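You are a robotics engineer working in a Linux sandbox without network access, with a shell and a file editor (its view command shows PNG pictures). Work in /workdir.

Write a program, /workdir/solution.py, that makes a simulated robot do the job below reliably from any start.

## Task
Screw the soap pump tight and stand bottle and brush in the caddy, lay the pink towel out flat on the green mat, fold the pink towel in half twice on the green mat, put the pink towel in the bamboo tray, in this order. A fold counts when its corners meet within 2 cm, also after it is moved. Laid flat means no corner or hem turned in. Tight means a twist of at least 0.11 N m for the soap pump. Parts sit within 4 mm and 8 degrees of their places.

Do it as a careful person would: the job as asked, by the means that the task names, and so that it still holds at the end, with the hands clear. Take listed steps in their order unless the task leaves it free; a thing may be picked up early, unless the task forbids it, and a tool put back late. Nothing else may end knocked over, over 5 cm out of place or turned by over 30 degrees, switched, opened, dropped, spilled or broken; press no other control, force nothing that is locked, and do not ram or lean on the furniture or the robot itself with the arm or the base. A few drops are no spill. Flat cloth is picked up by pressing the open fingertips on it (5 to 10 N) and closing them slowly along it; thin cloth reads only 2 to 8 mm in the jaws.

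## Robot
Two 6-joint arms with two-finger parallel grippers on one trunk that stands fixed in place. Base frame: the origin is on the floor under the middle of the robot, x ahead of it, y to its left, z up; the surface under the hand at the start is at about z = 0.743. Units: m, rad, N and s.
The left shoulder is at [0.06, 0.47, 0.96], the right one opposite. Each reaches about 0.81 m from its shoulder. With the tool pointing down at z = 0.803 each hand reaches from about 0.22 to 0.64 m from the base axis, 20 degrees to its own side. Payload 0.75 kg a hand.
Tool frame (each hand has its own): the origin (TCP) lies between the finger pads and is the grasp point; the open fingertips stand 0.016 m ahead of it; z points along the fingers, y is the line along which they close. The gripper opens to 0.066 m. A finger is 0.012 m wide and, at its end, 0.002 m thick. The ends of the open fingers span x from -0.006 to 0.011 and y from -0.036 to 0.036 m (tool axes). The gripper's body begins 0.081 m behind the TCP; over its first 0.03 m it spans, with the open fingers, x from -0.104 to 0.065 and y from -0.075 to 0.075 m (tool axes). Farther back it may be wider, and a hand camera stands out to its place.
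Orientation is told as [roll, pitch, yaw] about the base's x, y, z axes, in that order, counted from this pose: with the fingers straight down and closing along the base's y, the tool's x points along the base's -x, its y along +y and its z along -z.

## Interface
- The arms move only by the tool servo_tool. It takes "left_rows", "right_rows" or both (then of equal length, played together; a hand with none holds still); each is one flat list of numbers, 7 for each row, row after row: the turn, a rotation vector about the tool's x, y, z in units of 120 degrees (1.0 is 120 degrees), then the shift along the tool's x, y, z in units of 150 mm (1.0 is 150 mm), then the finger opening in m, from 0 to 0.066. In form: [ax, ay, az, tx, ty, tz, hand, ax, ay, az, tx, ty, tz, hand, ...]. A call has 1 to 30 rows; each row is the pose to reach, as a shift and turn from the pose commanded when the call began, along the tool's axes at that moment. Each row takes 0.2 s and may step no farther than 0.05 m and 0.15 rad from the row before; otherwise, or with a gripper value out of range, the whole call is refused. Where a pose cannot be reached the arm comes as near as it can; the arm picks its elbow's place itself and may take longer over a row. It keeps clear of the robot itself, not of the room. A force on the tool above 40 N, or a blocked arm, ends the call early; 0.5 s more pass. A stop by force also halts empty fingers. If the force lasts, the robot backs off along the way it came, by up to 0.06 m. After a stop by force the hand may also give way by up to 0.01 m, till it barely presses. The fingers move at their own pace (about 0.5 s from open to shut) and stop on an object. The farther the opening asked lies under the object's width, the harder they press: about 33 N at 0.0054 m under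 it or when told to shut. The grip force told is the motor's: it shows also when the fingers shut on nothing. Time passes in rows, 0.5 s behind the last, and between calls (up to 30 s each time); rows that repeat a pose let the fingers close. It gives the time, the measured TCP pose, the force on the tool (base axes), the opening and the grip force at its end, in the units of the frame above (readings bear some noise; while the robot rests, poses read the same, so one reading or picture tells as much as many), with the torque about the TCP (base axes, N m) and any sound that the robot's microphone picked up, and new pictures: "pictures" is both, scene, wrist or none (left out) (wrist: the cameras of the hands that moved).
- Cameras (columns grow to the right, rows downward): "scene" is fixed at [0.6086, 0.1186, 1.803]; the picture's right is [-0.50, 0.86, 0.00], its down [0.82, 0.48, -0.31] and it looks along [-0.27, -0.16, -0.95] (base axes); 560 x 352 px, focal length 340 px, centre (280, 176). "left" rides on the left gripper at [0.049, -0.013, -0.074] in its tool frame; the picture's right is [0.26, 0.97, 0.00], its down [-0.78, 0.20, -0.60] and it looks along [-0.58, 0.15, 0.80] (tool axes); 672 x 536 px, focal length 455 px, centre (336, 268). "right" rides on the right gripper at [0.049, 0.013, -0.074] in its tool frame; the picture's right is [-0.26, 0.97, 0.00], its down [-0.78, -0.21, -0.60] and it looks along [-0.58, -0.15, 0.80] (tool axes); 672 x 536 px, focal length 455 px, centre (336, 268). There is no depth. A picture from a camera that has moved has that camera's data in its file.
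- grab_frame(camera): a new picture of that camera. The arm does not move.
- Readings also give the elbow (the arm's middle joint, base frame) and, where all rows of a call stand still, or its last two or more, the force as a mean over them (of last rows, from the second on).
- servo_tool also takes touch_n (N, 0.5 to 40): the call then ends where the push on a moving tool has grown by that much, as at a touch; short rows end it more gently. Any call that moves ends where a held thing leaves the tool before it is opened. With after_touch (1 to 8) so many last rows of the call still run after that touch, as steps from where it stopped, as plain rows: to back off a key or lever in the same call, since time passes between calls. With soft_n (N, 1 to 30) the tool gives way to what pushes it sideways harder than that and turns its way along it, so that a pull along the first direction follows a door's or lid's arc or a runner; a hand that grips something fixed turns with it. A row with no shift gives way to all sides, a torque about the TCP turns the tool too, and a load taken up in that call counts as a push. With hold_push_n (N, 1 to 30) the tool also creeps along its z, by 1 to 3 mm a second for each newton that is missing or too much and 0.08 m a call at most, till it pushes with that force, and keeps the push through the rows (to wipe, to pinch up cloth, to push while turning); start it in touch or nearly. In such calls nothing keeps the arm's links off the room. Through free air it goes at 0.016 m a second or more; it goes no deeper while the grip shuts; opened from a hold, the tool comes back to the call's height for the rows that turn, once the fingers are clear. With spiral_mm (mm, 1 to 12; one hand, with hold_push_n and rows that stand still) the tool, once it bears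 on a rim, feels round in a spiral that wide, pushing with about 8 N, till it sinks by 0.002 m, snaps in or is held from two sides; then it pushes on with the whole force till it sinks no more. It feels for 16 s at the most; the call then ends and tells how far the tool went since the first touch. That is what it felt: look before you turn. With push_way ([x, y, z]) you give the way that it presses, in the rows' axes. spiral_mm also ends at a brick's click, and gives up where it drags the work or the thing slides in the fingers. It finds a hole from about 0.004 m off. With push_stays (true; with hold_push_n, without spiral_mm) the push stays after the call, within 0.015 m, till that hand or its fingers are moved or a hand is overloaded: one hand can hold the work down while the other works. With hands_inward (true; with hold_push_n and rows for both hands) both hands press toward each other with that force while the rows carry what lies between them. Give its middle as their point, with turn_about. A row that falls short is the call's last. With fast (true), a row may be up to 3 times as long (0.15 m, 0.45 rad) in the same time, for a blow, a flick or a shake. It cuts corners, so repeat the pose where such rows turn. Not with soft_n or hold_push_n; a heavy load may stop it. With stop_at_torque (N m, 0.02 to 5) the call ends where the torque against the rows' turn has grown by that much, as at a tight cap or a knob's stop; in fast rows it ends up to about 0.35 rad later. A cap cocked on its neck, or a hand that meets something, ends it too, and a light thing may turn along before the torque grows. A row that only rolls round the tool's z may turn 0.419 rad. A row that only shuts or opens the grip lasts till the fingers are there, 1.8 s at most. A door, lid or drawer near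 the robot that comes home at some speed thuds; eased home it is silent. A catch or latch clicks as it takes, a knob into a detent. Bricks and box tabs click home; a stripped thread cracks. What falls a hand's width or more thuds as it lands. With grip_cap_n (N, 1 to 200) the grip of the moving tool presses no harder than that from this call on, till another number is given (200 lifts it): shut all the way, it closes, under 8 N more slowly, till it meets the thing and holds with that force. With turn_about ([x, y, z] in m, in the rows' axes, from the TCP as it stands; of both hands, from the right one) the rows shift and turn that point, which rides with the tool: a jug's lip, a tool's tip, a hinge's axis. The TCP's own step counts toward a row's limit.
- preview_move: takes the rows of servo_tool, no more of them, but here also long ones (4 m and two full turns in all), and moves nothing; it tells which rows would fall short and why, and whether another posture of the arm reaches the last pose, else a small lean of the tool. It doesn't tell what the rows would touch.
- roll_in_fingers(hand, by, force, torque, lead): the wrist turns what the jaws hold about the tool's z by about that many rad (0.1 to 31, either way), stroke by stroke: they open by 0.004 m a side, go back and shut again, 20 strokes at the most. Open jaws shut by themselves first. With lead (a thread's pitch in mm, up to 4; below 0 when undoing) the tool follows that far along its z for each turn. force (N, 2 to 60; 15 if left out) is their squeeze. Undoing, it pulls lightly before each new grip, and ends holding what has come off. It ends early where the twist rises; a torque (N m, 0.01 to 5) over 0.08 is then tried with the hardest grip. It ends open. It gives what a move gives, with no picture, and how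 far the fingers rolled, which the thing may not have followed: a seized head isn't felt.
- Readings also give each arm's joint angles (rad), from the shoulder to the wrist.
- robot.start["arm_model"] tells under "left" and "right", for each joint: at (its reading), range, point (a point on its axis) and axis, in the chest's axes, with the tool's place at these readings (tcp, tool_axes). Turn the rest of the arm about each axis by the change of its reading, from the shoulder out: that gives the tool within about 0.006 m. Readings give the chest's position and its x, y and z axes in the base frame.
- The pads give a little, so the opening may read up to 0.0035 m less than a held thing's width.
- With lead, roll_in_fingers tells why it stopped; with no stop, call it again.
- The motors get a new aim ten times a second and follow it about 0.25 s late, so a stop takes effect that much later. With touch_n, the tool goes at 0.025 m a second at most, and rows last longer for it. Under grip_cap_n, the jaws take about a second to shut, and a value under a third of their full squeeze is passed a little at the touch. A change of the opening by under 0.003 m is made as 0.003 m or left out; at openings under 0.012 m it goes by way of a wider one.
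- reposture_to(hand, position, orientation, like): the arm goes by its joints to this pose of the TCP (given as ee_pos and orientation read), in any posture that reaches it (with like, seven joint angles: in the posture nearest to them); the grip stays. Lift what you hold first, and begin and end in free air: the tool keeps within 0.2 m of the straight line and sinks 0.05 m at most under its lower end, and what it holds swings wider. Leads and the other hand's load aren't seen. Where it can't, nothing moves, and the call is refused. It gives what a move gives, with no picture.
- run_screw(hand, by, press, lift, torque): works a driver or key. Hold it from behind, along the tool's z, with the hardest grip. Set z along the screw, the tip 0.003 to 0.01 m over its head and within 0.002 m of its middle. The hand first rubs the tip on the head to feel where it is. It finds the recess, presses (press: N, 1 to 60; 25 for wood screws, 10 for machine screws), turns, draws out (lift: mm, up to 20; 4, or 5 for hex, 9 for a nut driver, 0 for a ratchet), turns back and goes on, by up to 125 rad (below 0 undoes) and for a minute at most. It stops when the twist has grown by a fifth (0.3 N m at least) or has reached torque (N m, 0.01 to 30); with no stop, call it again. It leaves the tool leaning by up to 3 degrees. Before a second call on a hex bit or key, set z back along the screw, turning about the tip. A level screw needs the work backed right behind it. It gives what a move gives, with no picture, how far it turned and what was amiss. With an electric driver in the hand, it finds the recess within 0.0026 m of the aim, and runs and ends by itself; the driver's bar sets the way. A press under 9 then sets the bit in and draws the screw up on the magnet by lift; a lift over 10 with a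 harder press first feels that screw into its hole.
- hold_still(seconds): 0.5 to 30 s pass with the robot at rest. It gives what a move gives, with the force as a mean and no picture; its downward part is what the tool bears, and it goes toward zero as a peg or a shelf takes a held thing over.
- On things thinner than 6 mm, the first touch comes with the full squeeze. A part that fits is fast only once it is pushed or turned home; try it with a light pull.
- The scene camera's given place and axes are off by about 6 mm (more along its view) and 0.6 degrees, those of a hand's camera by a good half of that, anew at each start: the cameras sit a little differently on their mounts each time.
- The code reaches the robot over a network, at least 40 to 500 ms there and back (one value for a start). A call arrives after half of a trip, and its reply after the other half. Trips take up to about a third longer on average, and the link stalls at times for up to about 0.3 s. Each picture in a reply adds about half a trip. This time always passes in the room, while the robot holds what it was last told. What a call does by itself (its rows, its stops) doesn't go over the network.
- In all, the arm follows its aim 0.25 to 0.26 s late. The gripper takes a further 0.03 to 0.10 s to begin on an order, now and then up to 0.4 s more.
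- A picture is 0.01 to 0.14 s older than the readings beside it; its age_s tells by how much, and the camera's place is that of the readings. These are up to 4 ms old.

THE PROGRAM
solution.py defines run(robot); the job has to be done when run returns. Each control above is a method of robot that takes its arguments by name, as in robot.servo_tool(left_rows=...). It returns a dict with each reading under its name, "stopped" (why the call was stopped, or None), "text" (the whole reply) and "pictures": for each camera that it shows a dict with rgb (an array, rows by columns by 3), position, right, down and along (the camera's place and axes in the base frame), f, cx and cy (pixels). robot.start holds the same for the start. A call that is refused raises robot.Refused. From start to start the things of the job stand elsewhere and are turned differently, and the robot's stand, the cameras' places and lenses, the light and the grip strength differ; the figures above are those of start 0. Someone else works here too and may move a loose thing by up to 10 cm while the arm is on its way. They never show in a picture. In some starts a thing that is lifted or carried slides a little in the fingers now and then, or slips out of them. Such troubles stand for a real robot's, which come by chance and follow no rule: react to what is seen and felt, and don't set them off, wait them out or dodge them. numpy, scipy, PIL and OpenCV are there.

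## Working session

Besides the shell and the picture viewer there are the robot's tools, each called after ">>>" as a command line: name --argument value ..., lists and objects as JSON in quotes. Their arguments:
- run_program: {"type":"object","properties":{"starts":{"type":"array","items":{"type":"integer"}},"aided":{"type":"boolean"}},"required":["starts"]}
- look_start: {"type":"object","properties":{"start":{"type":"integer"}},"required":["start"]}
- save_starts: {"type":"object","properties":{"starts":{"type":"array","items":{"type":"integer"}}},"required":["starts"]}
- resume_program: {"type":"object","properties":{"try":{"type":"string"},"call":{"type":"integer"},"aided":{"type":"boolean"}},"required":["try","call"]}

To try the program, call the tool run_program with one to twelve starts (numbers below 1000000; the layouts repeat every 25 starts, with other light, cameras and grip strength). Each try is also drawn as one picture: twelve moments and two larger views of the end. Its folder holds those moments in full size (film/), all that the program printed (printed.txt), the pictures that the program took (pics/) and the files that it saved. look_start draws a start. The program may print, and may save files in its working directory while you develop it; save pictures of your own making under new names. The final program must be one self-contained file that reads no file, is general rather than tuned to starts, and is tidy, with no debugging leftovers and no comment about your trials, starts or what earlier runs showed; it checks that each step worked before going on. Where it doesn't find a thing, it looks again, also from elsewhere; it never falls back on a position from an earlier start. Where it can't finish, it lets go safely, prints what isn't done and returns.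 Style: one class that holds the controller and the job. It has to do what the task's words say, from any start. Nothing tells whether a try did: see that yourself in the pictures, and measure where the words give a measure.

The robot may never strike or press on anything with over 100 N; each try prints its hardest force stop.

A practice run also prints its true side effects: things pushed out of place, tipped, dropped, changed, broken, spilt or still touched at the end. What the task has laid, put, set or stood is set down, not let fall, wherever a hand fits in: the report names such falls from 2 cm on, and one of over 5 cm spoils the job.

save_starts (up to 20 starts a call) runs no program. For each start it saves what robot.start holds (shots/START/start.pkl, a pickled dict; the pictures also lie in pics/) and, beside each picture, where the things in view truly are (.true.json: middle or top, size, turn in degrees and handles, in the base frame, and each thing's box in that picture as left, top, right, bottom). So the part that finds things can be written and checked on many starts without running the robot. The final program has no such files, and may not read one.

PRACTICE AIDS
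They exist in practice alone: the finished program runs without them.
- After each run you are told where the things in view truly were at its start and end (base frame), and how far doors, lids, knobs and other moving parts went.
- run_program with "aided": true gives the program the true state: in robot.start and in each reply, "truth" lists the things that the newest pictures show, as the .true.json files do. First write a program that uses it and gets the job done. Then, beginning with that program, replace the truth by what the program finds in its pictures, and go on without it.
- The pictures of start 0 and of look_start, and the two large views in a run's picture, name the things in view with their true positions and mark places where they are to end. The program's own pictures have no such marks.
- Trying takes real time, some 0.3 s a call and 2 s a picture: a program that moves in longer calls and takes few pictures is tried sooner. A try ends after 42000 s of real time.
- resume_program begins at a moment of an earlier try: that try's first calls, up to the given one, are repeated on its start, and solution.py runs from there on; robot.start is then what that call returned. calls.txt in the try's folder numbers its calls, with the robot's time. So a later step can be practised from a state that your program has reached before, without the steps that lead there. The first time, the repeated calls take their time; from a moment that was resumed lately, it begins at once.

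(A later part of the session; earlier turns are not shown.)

```bash
cd /workdir/dev; cat src/m_things.py
```

```text
    # ------------------------------------------------------------ finding the small things

    def drawn(self, view, *shapes):
        """The part of a picture that these things cover, with a margin."""
        parts = [placed(self.things[shape.name], part) for shape in shapes if shape.name in self.things
                 for part in shape.parts + shape.bulk]
        return cv2.dilate(silhouette(view, parts).view(np.uint8), np.ones((7, 7), np.uint8)) > 0

    def notice(self, view, shape, track=False):
        """Notes where a thing rests, if a picture shows it. Tracking, its last pose is tried first."""
        last, pose, quality = self.things.get(shape.name), None, 0
        hidden = self.drawn(view, *[CADDY] * (shape is PUMP))
        if track:
            pose, quality = fit_outline(view, shape, last, CLOSE_BY, hidden)
            pose = at_height(pose[0], last[0][2]), pose[1]
        if quality < (0.4 if track and not stands(last) and shape is not PUMP else 0.75):
            pose = find(view, shape, self.mat, hidden, self.retrying)
            if pose is not None and shape in (PUMP, DISPENSER) and stands(pose) and view.name != "scene":
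                pose = pose[0], facing_nozzle(view, pose[0] + (shape is DISPENSER) * SCREWED)
        if pose is not None:
            self.things[shape.name] = pose
        self.seen(shape, pose, quality)
        return pose is not None

    def middle(self, shape):
        return placed(self.things[shape.name], shape.middle)

    def locate(self, shape):
        """Looks for a thing where it was last, then with the scene camera, then all over the table."""
        def close_look(spot):
            distance = norm((spot - self.arm["left"].links.shoulder)[:2])
            return self.notice(self.watch("left", spot, 0.3, np.clip(2 * distance - 0.45, 0, 0.4)), shape, shape is FILLED)

        if shape.name in self.things and close_look(self.middle(shape)):
            return
        self.park("left")
        if self.notice(self.look("scene"), shape) and close_look(self.middle(shape)):
            return
        for x, y in ((0.3, 0.4), (0.47, 0.4), (0.64, 0.4), (0.64, 0.22), (0.47, 0.22), (0.3, 0.22), (0.3, 0.03), (0.47, 0.03)):
            if close_look(np.array([x, y, TABLE_Z + 0.03])) and close_look(self.middle(shape)):
                return
        raise RuntimeError(f"the {shape.name} was not found")

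    # ------------------------------------------------------------ taking, carrying and setting down

    def columns(self, but):
        """Upright cylinders (x, y, top, radius) that hold the small things, except one."""
        return np.array([[*placed(pose, np.array(middle)) + radius * UP, radius] for name, pose in self.things.items()
                         if SHAPES[name] is not but for middle, radius in SHAPES[name].columns]).reshape(-1, 4)

    def has_room(self, position, axes, opening, shape, margin, hand="left"):
        """Whether a hand can come to a pose from above without touching anything but a thing."""
        joints = self.solve(hand, position, axes)
        if (not all(self.within_reach(hand, position + rise * UP, axes) for rise in (0, 0.035))
                or abs(joints[4]) < 0.15 or abs(joints[5]) > 2.7
                or any(alike((position, axes), pose, 0.08, 0.2) for pose in self.arm[hand].refused)):
            return False
        points, columns = placed((position, axes), gripper_points(opening)), self.columns(shape)
        beside = norm(points[:, None, :2] - columns[:, :2]) - columns[:, 3]
        platform = np.maximum(points[:, 0] - PLATFORM_X, points[:, 2] - PLATFORM_Z)
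        own_base = norm((points - self.arm[hand].links.shoulder)[:, :2]) - BASE_RADIUS
        return (np.all(np.maximum(beside, 2 * (points[:, 2:] - columns[:, 2])) > margin)
                and platform.min() > 0.012 + margin / 2 and own_base.min() > margin
                and points[:, 2].min() > ground_height(self.mat, position) + 0.001)

    def upright_grips(self, shape, feet, grip, opening):
        """Tool poses with one common lean that hold a round thing standing at each of several places."""
        for margin in (0.014, 0.007, 0.0):
            for lean in np.radians(sorted(range(-32, 53, 4), key=lambda lean: abs(lean - 1))):
                poses = []
                for foot in feet:
                    frames = (tool_axes(self.outward("left", foot) + spin, lean)
                              for spin in np.radians(sorted(range(-135, 136, 15), key=abs)))
                    options = ((foot + grip[0] * UP - axes @ [PAD_X, 0, grip[1]], axes) for axes in frames)
                    poses.append(next((pose for pose in options if self.has_room(*pose, opening, shape, margin)), None))
                if all(poses):
                    return poses
        raise RuntimeError(f"there is no room to hold the {shape.name}")

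    def collar_grip(self, shape, pose, height):
        """A tool pose over the pump's collar, with the nozzle between the fingers."""
        out = self.outward("left", pose[0])
        for _, axes in leanings(out + wrap(heading(pose[1][:, 0]) - out, np.pi), out, 30):
            if stands(pose) and self.has_room(pose[0] + height * UP, axes, 0.055, shape, 0.002):
                return pose[0] + height * UP, axes
        raise RuntimeError(f"there is no room to hold the {shape.name}")

    def waist_grip(self, shape, pose):
        """A tool pose that holds a lying thing across its waist."""
        waist, along = placed(pose, shape.waist[0] * UP), heading(pose[1][:, 2])
        options = sorted(((cost + 1.5 * abs(off), axes)
                          for off in ((0, -15, 15, -30, 30, -75, 75) if shape is PUMP else (0, -12, 12))
                          for cost, axes in leanings(along + np.radians(off), self.outward("left", waist), 45)),
                         key=lambda option: option[0])
        for margin in (0.008, 0.0):
            for _, axes in options:
                for rise in np.arange(0, 0.26 * shape.waist[1], 0.003):
                    position = waist + rise * UP - axes @ [PAD_X, 0, 0.007]
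                    if not stands(pose) and self.has_room(position, axes, shape.waist[1] + 0.017, shape, margin):
                        return position, axes
        raise RuntimeError(f"there is no room to hold the {shape.name}")

    def take(self, shape, plan, opening, force, hover):
        """Grips a thing with the left hand as a plan for its pose says, following it if it is moved meanwhile."""
        for _ in range(5):
            first = self.things[shape.name]
            spot, frame = plan(first)
            self.travel("left", self.pulled_in("left", spot - hover * frame[:, 2] + 0.012 * frame[:, 0], frame), frame, opening)
            for _ in range(2):
                if not self.notice(self.look("left"), shape, track=True):
                    self.locate(shape)
                    break
                if not alike(first, self.things[shape.name], 0.007, 0.25):
                    break
                swing = about_z(heading((self.things[shape.name][1] @ first[1].T)[:, 0]))
                position, axes = self.middle(shape) + swing @ (spot - placed(first, shape.middle)), swing @ frame
                self.move("left", position - 0.8 * hover * axes[:, 2], axes)
            else:
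                return self.close_on(shape, position, axes, force)
        raise RuntimeError(f"the {shape.name} could not be approached")

    def close_on(self, shape, position, axes, force):
        """The last stretch of a grip, corrected by a look between the fingers."""
        expected = self.things[shape.name]
        stopped = self.move("left", position, axes, step=0.012)
        pose, quality = fit_outline(self.look("left"), shape, expected, CLOSE_BY, reach=0.005)
        self.seen(shape, pose, quality)
        if stopped or (quality < 0.4 and stands(expected)):
            raise RuntimeError(f"the {shape.name} is not between the fingers")
        if quality < 0.4:
            pose = expected
        shift = placed(pose, shape.middle) - placed(expected, shape.middle)
        self.move("left", position + np.clip(shift, [-0.01, -0.01, 0], 0.01))
        self.settle("left", 0.0012, 0.002, 4)
        origin, frame = in_frame(self.pose("left"), pose)
        width = self.set_fingers("left", 0.0, 7, grip_cap_n=force)
        self.say("grip", shape.name, mm(width), mm(origin))
        if abs(width - (shape.width if stands(pose) else shape.waist[1])) > 0.005:
            raise RuntimeError(f"the {shape.name} could not be gripped")
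        self.held = origin - np.array([0, origin[1] - frame[1, 2] * (origin @ frame[:, 2]), 0]), frame
        self.cargo, self.things[shape.name] = shape, pose

    def foot(self):
        return placed(self.pose("left"), self.held[0])

    def check_hold(self):
        shape = self.cargo
        self.things[shape.name] = compose(self.pose("left"), self.held)
        if self.width("left") < shape.width - 0.008:
            self.cargo = None
            raise RuntimeError(f"the {shape.name} slipped from the fingers")

    def turned_like(self, axes):
        """The left tool's axes, turned about the vertical to face the way these do."""
        first = self.goal("left")[1]
        return about_z(heading((axes @ first.T)[:, 0])) @ first

    def carry(self, position, axes):
        """Carries the held thing to above a tool pose, by the way on which it can stay lowest."""
        shape, (start, first) = self.cargo, self.goal("left")
        columns, swing = self.columns(shape), heading((axes @ first.T)[:, 0])
        spin = self.spin("left") + swing - wrap(self.outward("left", position) - self.outward("left", start))
        swing += wrap(spin) - spin
        body = placed(compose((start, first), self.held), np.vstack(shape.parts + shape.bulk))
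        under, radius = start[2] - body[:, 2].min(), norm((body - self.foot())[:, :2]).max()
        shares = np.linspace(0, 1, 2 + int(max(norm(position - start) / 0.022, abs(swing) / 0.12)))
        frames = [about_z(share * swing) @ first for share in shares]
        aside = np.cross(unit(at_height(position - start, 0)), UP)
        options = []
        for bow in np.linspace(-0.16, 0.16, 9):
            points = start + shares[:, None] * (position - start) + bow * np.sin(np.pi * shares)[:, None] * aside
            feet = points + [frame @ self.held[0] for frame in frames]
            near = norm(feet[:, None, :2] - columns[:, :2]) < columns[:, 3] + radius + 0.02
            floor = np.where(near, columns[:, 2], MAT_Z).max(1, initial=MAT_Z) + 0.015 + under
            floor[-1] = max(floor[-1], position[2])
            points[:, 2] = (floor - 0.02 * np.maximum(np.abs(np.subtract.outer(*[np.arange(len(floor))] * 2)) - 1, 0)).max(1)
            fine = all(self.has_room(point, frame, shape.width, shape, 0.004) for point, frame in zip(points[1:-1], frames[1:-1]))
            options.append((points[:, 2].mean() + 0.05 * abs(bow) + (not fine), points))
        cost, points = min(options, key=lambda option: option[0])
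        if cost > 1.5:
            points = options[4][1]
            points[:, 2] = np.maximum(points[:, 2], columns[:, 2].max() + 0.015 + under)
        path = []
        for point, frame in zip(points, frames):
            path += self.line("left", self.pulled_in("left", point, frame), frame, 0.033, path[-1] if path else None)
        stopped = self.follow({"left": path})
        self.check_hold()
        if stopped:
            raise RuntimeError(f"the way of the {shape.name} was blocked")

    def put_down(self, foot, axes=None):
        """Carries the held thing's foot to a spot of the mat and sets it down there."""
        here, first = self.goal("left")
        if axes is None:
            swing = self.outward("left", foot) - self.outward("left", here) - self.spin("left")
            frames = [about_z(swing + extra) @ first for extra in np.radians(sorted(range(-135, 136, 15), key=abs))]
            axes = next((frame for frame in frames
                         if self.has_room(foot - frame @ self.held[0], frame, OPEN, self.cargo, 0.005)), frames[0])
        self.carry(foot - axes @ self.held[0], axes)
        self.set_down(foot - axes @ self.held[0])

    def set_down(self, position):
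        """Lowers what the left hand holds until it rests, and lets go."""
        shape = self.cargo
        self.move("left", position + 0.008 * UP, step=0.01)
        self.settle("left", 0.003, 0.002, 2)
        self.check_hold()
        self.move("left", position - 0.001 * UP, step=0.003, free=False)
        self.things[shape.name] = compose((position, self.goal("left")[1]), self.held)
        self.let_go()

    def let_go(self):
        """Opens the left hand and draws it back from what stands between its fingers."""
        self.cargo = None
        self.set_fingers("left", min(OPEN, max(self.arm["left"].opening, self.width("left") + 0.022)), 4)
        here, axes = self.goal("left")
        if here[2] < SAFE_Z:
            self.move("left", self.pulled_in("left", here - 0.07 * axes[:, 2], axes), step=0.02)

    def recover(self):
        """After a step has failed: sets down what is held, and gets both hands clear."""
        if self.cargo:
            upright = stands(self.things[self.cargo.name])
            self.resync("left")
            with suppress(RuntimeError):
                self.put_down(standing_spot(self.cargo) if upright else LYING_SPOT + lying_height(self.cargo) * UP)
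        self.let_go()
        if self.goal("right")[0][2] < SAFE_Z:
            self.release_bottle()

    # ------------------------------------------------------------ fitting one thing into another

    def sight(self, base, mouth):
        """Measures the held thing and another in one picture. Returns the offset from its foot to a spot of the other."""
        shape, view = self.cargo, self.look("left")
        self.check_hold()
        pose, quality = fit_outline(view, shape, self.things[shape.name], IN_HAND, reach=0.005)
        self.seen(shape, pose, quality, self.things[shape.name])
        if quality > 0.6:
            self.things[shape.name], self.held = pose, in_frame(self.pose("left"), pose)
        hidden = self.drawn(view, *(other for other in SHAPES.values() if other not in (base, CADDY)))
        origin, axes = self.things[base.name]
        origin = at_height(origin, max(origin[2], ground_height(self.mat, origin) - 0.0007))
        pose, quality = fit_outline(view, base, (origin, axes), CLOSE_BY * [1, 1, 0.5, 1, 1, 0.3], hidden)
        self.seen(base, pose, quality, self.things[base.name])
        if quality > 0.3:
            self.things[base.name] = pose
        elif base is FILLED:
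            quality = fit_outline(view, DISPENSER, self.in_hole(DISPENSER, base), CLOSE_BY / 2, self.drawn(view, shape), 0.004)[1] / 2
        return placed(self.things[base.name], mouth) - self.foot(), quality

    def press_down(self, distance):
        """Lowers the left hand in short steps straight over its spot, until it has gone so far or bears on something."""
        spot = self.goal("left")[0]
        aim = spot.copy()
        for height in np.arange(0.004, distance + 0.008, 0.004):
            aim[2] = spot[2] - height
            stopped = self.move("left", aim, step=0.0021, free=False)
            drift = self.pose("left")[0] - at_height(spot, aim[2])
            if stopped or drift[2] > 0.006:
                return
            aim -= np.clip(0.5 * drift, -0.0008, 0.0008)

    def seat(self, base, mouth, axes, depth, play, aside=0.0):
        """Brings the held thing's foot over an opening of another thing and lowers it in by a depth."""
        def aim(offset):
            frame = self.goal("left")[1]
            frame = turn(turn_between((frame @ self.held[1])[:, 2], UP)) @ frame
            return placed(self.things[base.name], mouth) + offset - frame @ self.held[0], frame

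        axes = self.turned_like(axes)
        self.carry(placed(self.things[base.name], mouth) + 0.025 * UP + aside * axes[:, 0] - axes @ self.held[0], axes)
        self.set_fingers("left", 0.0, 4)
        if self.sight(base, mouth)[1] < 0.3:
            raise RuntimeError(f"the {base.name} is not where it was")
        for nudge in ([0, 0, 0], [0, 0, 0], [1, 0, 0], [-1, 0, 0], [0, 1, 0], [0, -1, 0]):
            self.move("left", *aim(0.014 * UP), step=0.02)
            self.sight(base, mouth)
            self.move("left", *aim(0.005 * UP + play * axes @ nudge), step=0.005)
            self.settle("left", 0.0006, 0.003, 6)
            self.say("settled", mm(self.pose("left")[0] - self.goal("left")[0])); self.truth_line(self.cargo, base)
            self.press_down(depth + 0.005)
            sunk = self.sight(base, mouth)[0]
            self.say("sunk", mm(sunk)); self.truth_line(self.cargo, base)
            if sunk[2] > 0.3 * depth:
                return
        raise RuntimeError(f"the {self.cargo.name} does not go into its place")

    # ------------------------------------------------------------ the pump, the bottle and the brush

    def fetch_bottle(self):
        """Stands the bottle on the mat, where both hands reach it."""
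        def grips(pose):
            return self.upright_grips(BOTTLE, [pose[0], BOTTLE_SPOT], (0.06, 0.0), OPEN)

        self.take(BOTTLE, lambda pose: grips(pose)[0], OPEN, 25, 0.085)
        self.put_down(BOTTLE_SPOT)

    def lay_outward(self, shape):
        """Moves a lying thing to the mat, with its top pointing away from the left shoulder as far as the wrist can turn it."""
        self.take(shape, lambda pose: self.waist_grip(shape, pose), shape.waist[1] + 0.017, 15 if shape is PUMP else 25, 0.07)
        facing = heading(-self.unleaned("left")[:, 0])
        spin = np.clip(wrap(facing - heading(self.things[shape.name][1][:, 2])), -2.5, 2.5)
        axes = about_z(self.outward("left", LYING_SPOT) + spin - facing) @ self.goal("left")[1]
        foot = LYING_SPOT - shape.waist[0] * axes @ self.held[1][:, 2]
        self.put_down(at_height(foot, MAT_Z + lying_height(shape)), axes)

    def stand_up(self, shape):
        """Takes a lying thing with the hand leaning back, and swings it upright."""
        pose, spot = self.things[shape.name], standing_spot(shape)
        axes = tool_axes(heading(pose[1][:, 2]), np.radians(-38))
        position = placed(pose, shape.waist[0] * UP) - axes @ [PAD_X, 0, 0.008]
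        self.travel("left", position - 1.3 * shape.waist[1] * axes[:, 2], axes, min(shape.waist[1] + 0.019, OPEN))
        self.close_on(shape, position, axes, 10 if shape is PUMP else 25)
        frame = tool_axes(self.outward("left", spot), np.radians(50))
        body = placed(self.held, np.vstack(shape.parts + shape.bulk))
        end = at_height(spot - frame @ self.held[0], MAT_Z - (body @ frame.T)[:, 2].min())
        path = self.line("left", position + 0.03 * UP)
        self.follow({"left": path + self.line("left", end + 0.025 * UP, frame, start=path[-1])})
        self.set_down(end)

    def set_upright(self, shape):
        """Finds a thing, and stands it on the mat if it lies."""
        for _ in range(5):
            self.locate(shape)
            pose = self.things[shape.name]
            if stands(pose):
                return
            aside = wrap(heading(pose[1][:, 2]) - self.outward("left", LYING_SPOT))
            if abs(aside) < 0.3 and norm((placed(pose, shape.waist[0] * UP) - LYING_SPOT)[:2]) < 0.025:
                self.stand_up(shape)
            else:
                self.lay_outward(shape)
        raise RuntimeError(f"the {shape.name} does not come to stand")

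    def hold_bottle(self, shape):
        """The right hand grips the bottle from the side. It looks for it, unless the left hand holds it by its pump."""
        pose = self.things[shape.name]
        axes = tool_axes(self.outward("right", pose[0]) + 0.35, np.radians(85))
        grip = 0.066 * UP - axes @ [PAD_X, 0, 0.004]
        self.travel("right", pose[0] + grip - 0.08 * axes[:, 2] + 0.005 * UP, axes, OPEN)
        for back in (0.04, 0.0):
            if shape is BOTTLE:
                pose, quality = fit_outline(self.look("right"), shape, pose, CLOSE_BY * [1, 1, 1.5, 3, 3, 1], reach=0.012)
                self.seen(shape, pose, quality, self.things[shape.name])
                if quality < 0.35:
                    raise RuntimeError("the soap bottle is not where it was")
            self.move("right", pose[0] + grip - back * axes[:, 2], step=0.012)
        self.settle("right", tries=3)
        if abs(self.set_fingers("right", 0.0, 7, grip_cap_n=25) - BOTTLE.width) > 0.005:
            raise RuntimeError("the soap bottle could not be held")

    def release_bottle(self):
        self.set_fingers("right", OPEN)
        here, axes = self.goal("right")
        self.move("right", here - 0.08 * axes[:, 2], step=0.02)
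        self.move("right", at_height(self.goal("right")[0], SAFE_Z))
        self.park("right")

    def put_on_pump(self):
        """Brings the bottle and the pump to the mat, and seats the pump on the bottle's neck."""
        self.set_upright(BOTTLE)
        if norm((self.things[BOTTLE.name][0] - BOTTLE_SPOT)[:2]) > 0.02:
            self.fetch_bottle()
        self.set_upright(PUMP)
        self.take(PUMP, lambda pose: self.collar_grip(PUMP, pose, COLLAR_GRIP), 0.055, 30, 0.065)
        self.hold_bottle(BOTTLE)
        yaw = self.outward("left", BOTTLE_SPOT) + 0.5
        self.seat(BOTTLE, NECK - 0.0019 * level(yaw) @ self.things[BOTTLE.name][1], tool_axes(yaw), 0.0065, 0.0012)
        del self.things[PUMP.name]
        self.things[DISPENSER.name] = self.things.pop(BOTTLE.name)

    def take_dispenser(self):
        self.take(DISPENSER, lambda pose: self.collar_grip(DISPENSER, pose, SCREWED[2] + COLLAR_GRIP), 0.055, 30, 0.06)

    def regrip_collar(self, collar, back):
        """Opens the left hand, turns it back by an angle, and takes the collar anew with the fingers upright."""
        self.set_fingers("left", OPEN)
        self.move("left", collar, self.unleaned("left"))
        self.roll("left", -back)
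        if not self.arm["left"].sure:
            self.resync("left")
        self.move("left", collar, self.unleaned("left"))
        self.settle("left", 0.0012, 0.002, 3)
        if abs(self.set_fingers("left", 0.0, 6, grip_cap_n=30) - PUMP.width) > 0.005:
            raise RuntimeError("the soap pump could not be gripped")
        self.move("left", collar - 0.003 * UP, free=False)

    def twist(self):
        """The torque with which the pump's collar resists being turned on."""
        if not -0.005 < self.width("left") - PUMP.width < 0.002:
            raise RuntimeError("the fingers are not on the soap pump's collar")
        axes = forward(self.arm["left"].links, self.read_joints("left"))[1]
        self.say("twist %.2f" % (-axes[:, 2] @ self.reading["left_ft_torque"]), mm(self.pose("left")[0]), mm(self.width("left")), "room %.2f" % self.roll_room("left")[1], (self.reading["stopped"] or "")[:70]); self.truth_line(PUMP, BOTTLE)
        return -axes[:, 2] @ self.reading["left_ft_torque"]

    def tighten(self, collar):
        """Screws the seated pump tight: in long strokes while it runs freely, then in small steps until it resists.

        The hand goes back by half turns, which keep the nozzle between its fingers."""
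        if norm(self.goal("left")[1][:2, 2]) > 0.05:
            self.regrip_collar(collar, 0.0)
        free_steps, last = 0, 0.0
        for _ in range(50):
            if self.roll_room("left")[1] < 0.15 + 0.5 * (free_steps > 0):
                self.regrip_collar(collar, np.pi)
                free_steps = min(free_steps, 0)
            if free_steps > 0:
                stopped = self.roll("left", self.roll_room("left")[1] - 0.6, 0.2, stop_at_torque=0.12)[1]
                free_steps = -3 if stopped else 0
            else:
                self.roll("left", 0.15)
            twist = self.twist()
            if min(twist, last) > TIGHT or (twist > 2 * TIGHT and last > TIGHT / 2):
                return
            free_steps, last = free_steps + (twist < TIGHT / 2), twist
        raise RuntimeError("the soap pump does not get tight")

    def screw_on_pump(self):
        if DISPENSER.name in self.things:
            self.set_upright(DISPENSER)
            self.take_dispenser()
            self.cargo = None
            self.hold_bottle(DISPENSER)
            rim = self.foot() + SCREWED + 0.004 * UP
        else:
            self.put_on_pump()
            self.cargo = None
            rim = self.foot() - 0.002 * UP
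        self.state("on")
        self.tighten(rim + COLLAR_GRIP * UP)
        self.let_go()
        self.release_bottle()

    def in_hole(self, shape, caddy):
        return placed(self.things[caddy.name], HOLES[shape.name] - 0.026 * UP), np.eye(3)

    def stand_in_caddy(self, shape, caddy):
        def grips(pose):
            return self.upright_grips(shape, [pose[0], self.in_hole(shape, caddy)[0] + 0.002 * UP], (0.055, 0.006), 0.05)

        self.locate(caddy)
        self.set_upright(shape)
        if shape is BRUSH:
            self.take(shape, lambda pose: grips(pose)[0], 0.05, 25, 0.06)
            axes = grips(self.things[shape.name])[1][1]
        else:
            self.take_dispenser()
            out = self.outward("left", self.in_hole(shape, caddy)[0])
            axes = tool_axes(out + wrap(heading(self.things[caddy.name][1][:, 1]) - out, np.pi))
        self.seat(caddy, HOLES[shape.name], axes, 0.026, 0.003, 0.03)
        self.let_go()
        place = self.in_hole(shape, caddy)
        pose, quality = fit_outline(self.look("left"), shape, place, CLOSE_BY)
        self.seen(shape, pose, quality, place)
        if quality < 0.5 or norm(pose[0] - place[0]) > 0.012:
            raise RuntimeError(f"the {shape.name} does not stand in the caddy")

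    def fill_caddy(self):
        scene = self.look("scene")
        for shape in (CADDY, BOTTLE, BRUSH, PUMP):
            self.notice(scene, shape)
        self.persist(self.recover, self.screw_on_pump)
        self.steps_done = 1
        self.state("tight")
        self.persist(self.recover, self.stand_in_caddy, DISPENSER, CADDY)
        self.steps_done = 2
        del self.things[DISPENSER.name]
        self.things[FILLED.name] = self.things.pop(CADDY.name)
        self.persist(self.recover, self.stand_in_caddy, BRUSH, FILLED)
        self.rise("left")
```

```bash
cd /workdir/dev; cat /tmp/z3.py; echo -----; cat /tmp/z7.py; echo -----; cat /tmp/z11.py; echo ----; cat /tmp/z12.py; echo ----; cat /tmp/z13.py; cat ed.py
```

```text
import sys; sys.path.insert(0,'/workdir/dev')
from pk import *
rows=pickle.load(open('/tmp/rows038.pkl','rb'))
cache={}
def views(run):
    if run not in cache: cache[run]={d['n']:d for d in pickle.load(open(f'/workdir/runs/{run}/views.pkl','rb'))}
    return cache[run]
def view(run,n):
    v=SimpleNamespace(**views(run)[n]); v.rgb=cv2.imread(f'/workdir/runs/{run}/v/%03d_%s.png'%(v.n,v.name))[...,::-1].copy(); return v
COL=[(255,255,0),(0,255,255),(0,0,255),(0,255,0)]
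def crop(v,C,c,R=.06,S=380,dots=True):
    p=project(v,c); r=int(R*v.f/np.linalg.norm(c-v.position)); s=S/(2*r)
    M=np.array([[s,0,S/2-s*p[0]],[0,s,S/2-s*p[1]]]); im=cv2.warpAffine(v.rgb,M,(S,S),flags=cv2.INTER_CUBIC)
    if dots:
      for q,col in zip(project(v,C),COL): cv2.circle(im,tuple(np.int32(M@np.r_[q,1]).tolist()),4,col,1)
    return im
if __name__=='__main__':
    ims=[]
    for k in map(int,sys.argv[1].split(',')):
        d=rows[k]; C=d['C']['moved']; ns=(d['V'][0]+[None]*4)[:4]
        for n in ns:
            if n is None: ims.append(np.zeros((380,380,3),np.uint8)); continue
            im=crop(view(d['run'],n),C,np.median(C,0)); cv2.putText(im,'%d E%.0f'%(k,d['E']),(4,16),0,.6,(255,255,255),2); ims.append(im)
    tile(ims,4)
-----
import sys; sys.path.insert(0,'/tmp')
from z3 import *
from scipy.ndimage import maximum_filter1d
def vertices(view,centre,ways,turning=.9,reach=6):
    steps=np.arange(-.06,.06,.0005)
    grid=centre+steps[:,None,None]*ways[1]+steps[:,None]*ways[0]
    m=sample(pink_mask(view).astype(np.float32),project(view,grid))
    m=cv2.GaussianBlur(m,(0,0),1)>.5
    rim=outline(binary_fill_holes(blobs(m,500)[0])).astype(float)
    a,b=unit(rim-np.roll(rim,reach,0)),unit(np.roll(rim,-reach,0)-rim)
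    bend=np.arctan2(a[:,1]*b[:,0]-a[:,0]*b[:,1],(a*b).sum(1))
    sharp=(bend>turning)&(bend==maximum_filter1d(bend,9,mode='wrap'))
    return steps[0]+.0005*rim[sharp],unit(a-b)[sharp],bend[sharp],m
if __name__=='__main__':
  ims=[]
  for k in map(int,sys.argv[1].split(',')):
    d=rows[k]; C=d['C']['moved']; outer=np.array(d['V'][4])/1000; F=about_z(d['V'][2])
    for j,n in enumerate(d['V'][0][:3]):
        v=view(d['run'],n)
        if j==0: ways=np.array([F[:,0],-F[:,1]]); c=outer
        else:
            c=at_height(outer,.754); ways=np.array([np.cross(unit(at_height(c-v.position,0)),UP),-UP])
        P,N,Bn,m=vertices(v,c,ways)
        steps=np.arange(-.06,.06,.0004); grid=c+steps[:,None,None]*ways[1]+steps[:,None]*ways[0]; px=project(v,grid).astype(np.float32)
        im=cv2.remap(v.rgb,px[...,0],px[...,1],cv2.INTER_CUBIC)
        for p,nn,b in zip(P,N,Bn):
            q=(p+.06)/.0004; cv2.line(im,tuple(np.int32(q).tolist()),tuple(np.int32(q+nn*b*10).tolist()),(0,255,0),1)
        cv2.putText(im,'%d E%.0f'%(k,d['E']),(4,16),0,.6,(255,255,255),2); ims.append(im)
  tile(ims,6)
-----
import sys; sys.path.insert(0,'/tmp')
from z7 import *
for k,d in sorted(enumerate(rows),key=lambda x:x[1]['E']):
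    C=d['C']['moved']; outer=np.array(d['V'][4])/1000; top=np.array(d['V'][3])/1000; F=about_z(d['V'][2]); s=''
    for j,n in enumerate(d['V'][0][:3]):
        v=view(d['run'],n)
        if j==0: ways=np.array([F[:,0],-F[:,1]]); c=outer
        else:
            c=at_height(outer,.754); ways=np.array([np.cross(unit(at_height(c-v.position,0)),UP),-UP])
        P,N,Bn,m=vertices(v,c,ways,.8)
        keep=(np.abs(P).max(1)<.05)&(N@([.7,.7] if j==0 else [.95,.3])>.5); P=P[keep]
        if j==0:
            P=np.r_[P,[ways@(top-c)]]; s+='top %4.1f '%(1000*norm(P[:,None]-P).max())
        else:
            r=C-v.position; nrm=np.cross(ways[0],ways[1]); Q=(v.position+r*(((c-v.position)@nrm)/(r@nrm))[:,None]-c)@ways.T
            s+='| d%.2f u%3.0f v%3.0f H%3.0f n%d '%(norm(c-v.position),*(1000*np.ptp(P,axis=0) if len(P) else (0,0)),1000*np.ptp(Q[:,1]),1+(np.diff(np.sort(P[:,1]))>.0045).sum())
    print('%2d E %3.0f '%(k,d['E']),s)
----
import sys; sys.path.insert(0,'/tmp')
from z7 import *
for k,d in sorted(enumerate(rows),key=lambda x:x[1]['E']):
    C=d['C']['moved']; outer=np.array(d['V'][4])/1000; top=np.array(d['V'][3])/1000; F=about_z(d['V'][2]); s=''
    for j,n in enumerate(d['V'][0][:3]):
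        v=view(d['run'],n)
        if j==0: ways=np.array([F[:,0],-F[:,1]]); c=outer
        else:
            c=at_height(outer,.754); ways=np.array([np.cross(unit(at_height(c-v.position,0)),UP),-UP])
        P,N,Bn,m=vertices(v,c,ways,.8)
        keep=(np.abs(P).max(1)<.045)&(N@([.7,.7] if j==0 else [.95,.3])>.5); P=P[keep]
        if j==0:
            P=np.r_[P,[ways@(top-c)]]; t=1000*norm(P[:,None]-P).max(); s+='top %4.1f '%t
        elif len(P):
            s+='| u%3.0f v%3.0f low %3.0f,%3.0f '%(*1000*np.ptp(P,axis=0),*1000*P[np.argmax(P[:,1])])
    e=(C[:,:2]@F[:2,:2])*[1,-1]*1000
    if t<18.5: print('%2d E %3.0f '%(k,d['E']),s,'L1-L2',np.int32(e[0]-e[1]),'z',np.int32(C[:,2]*1000-746))
----
import sys; sys.path.insert(0,'/tmp')
from z7 import *
from g1 import marks,glob,ast
np.set_printoptions(precision=1,suppress=True,linewidth=200)
F1=[];F2=[];out=[]
for r in sorted(glob.glob('/workdir/runs/038_*')):
    M=marks(r); run=r.split('/')[-1]
    for i,m in enumerate(M):
        if m[0]=='FLAT': laid=int(m[2].split()[1])
        if m[0]=='FOLD1': F1.append([laid]+np.ravel(ast.literal_eval(m[2])).tolist())
        if m[0]=='FOLD2' and M[i-2][0]=='gap':
            E=float(m[2].split()[0]); C=np.array(ast.literal_eval(m[2][m[2].index('['):])); F2.append(C[:,:2])
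            g=M[i-2][2].split(' ',2); top,outer,base,seen,known,gap=ast.literal_eval(g[2]); top,outer=np.array(top)/1000,np.array(outer)/1000
            v=view(run,int(g[1])); ways=np.array([[0,-1.,0],[-1.,0,0]])
            old=1000*corner_spread(v,top,outer,ways)
            P,N,Bn,mk=vertices(v,outer,ways[::-1],.8); P=P[(np.abs(P).max(1)<.045)&(N@[.7,.7]>.5)]; P=np.r_[P,[ways[::-1]@(top-outer)]]
            b=ways[::-1]@(np.array(base)/1000-outer); Q=np.r_[P,[b]]; out.append((E,run[-3:],int(g[1]),gap,old,1000*norm(P[:,None]-P).max(),"withbase %.0f"%(1000*norm(Q[:,None]-Q).max()),mm(b).tolist(),(-np.minimum(C[0,:2]-C[:,:2].min(0),99)).tolist()))
F1=np.array(F1); F2=np.array(F2)
for l in(-1,1): s=F1[:,0]==l; print('fold1 laid',l,s.sum(),'med',np.median(F1[s,1:],0),'mad',1.48*np.median(np.abs(F1[s,1:]-np.median(F1[s,1:],0)),0))
print('fold2',len(F2),np.median(F2,0).tolist(),(1.48*np.median(np.abs(F2-np.median(F2,0)),0)).round(1).tolist())
for o in sorted(out):
    if o[0]>17 or float(o[6].split()[1])>16: print('%.0f %s %d gap %.0f old %.0f new %.0f'%o[:6],*o[6:])
mx=lambda C:np.linalg.norm(C[...,:,None,:]-C[...,None,:,:],axis=-1).max((-1,-2))
for dx in(0,-2,-4):
    print(dx,[(dy,round(float(np.mean(mx(F2+np.array([[0,0],[0,0],[dx,dy],[dx,dy]]))<14)),2),round(float(np.mean(mx(F2+np.array([[0,0],[0,0],[dx,dy],[dx,dy]]))<18)),2)) for dy in(0,1,2,3,4)])
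def sub(f,*pairs):
    s=open(f).read()
    for a,b in pairs:
        assert a in s,(f,a)
        s=s.replace(a,b)
    open(f,'w').write(s)
def between(f,a,b,new):
    s=open(f).read(); i=s.index(a); k=s.index(b,i+1) if b else len(s)
    open(f,'w').write(s[:i]+new+s[k:])
```

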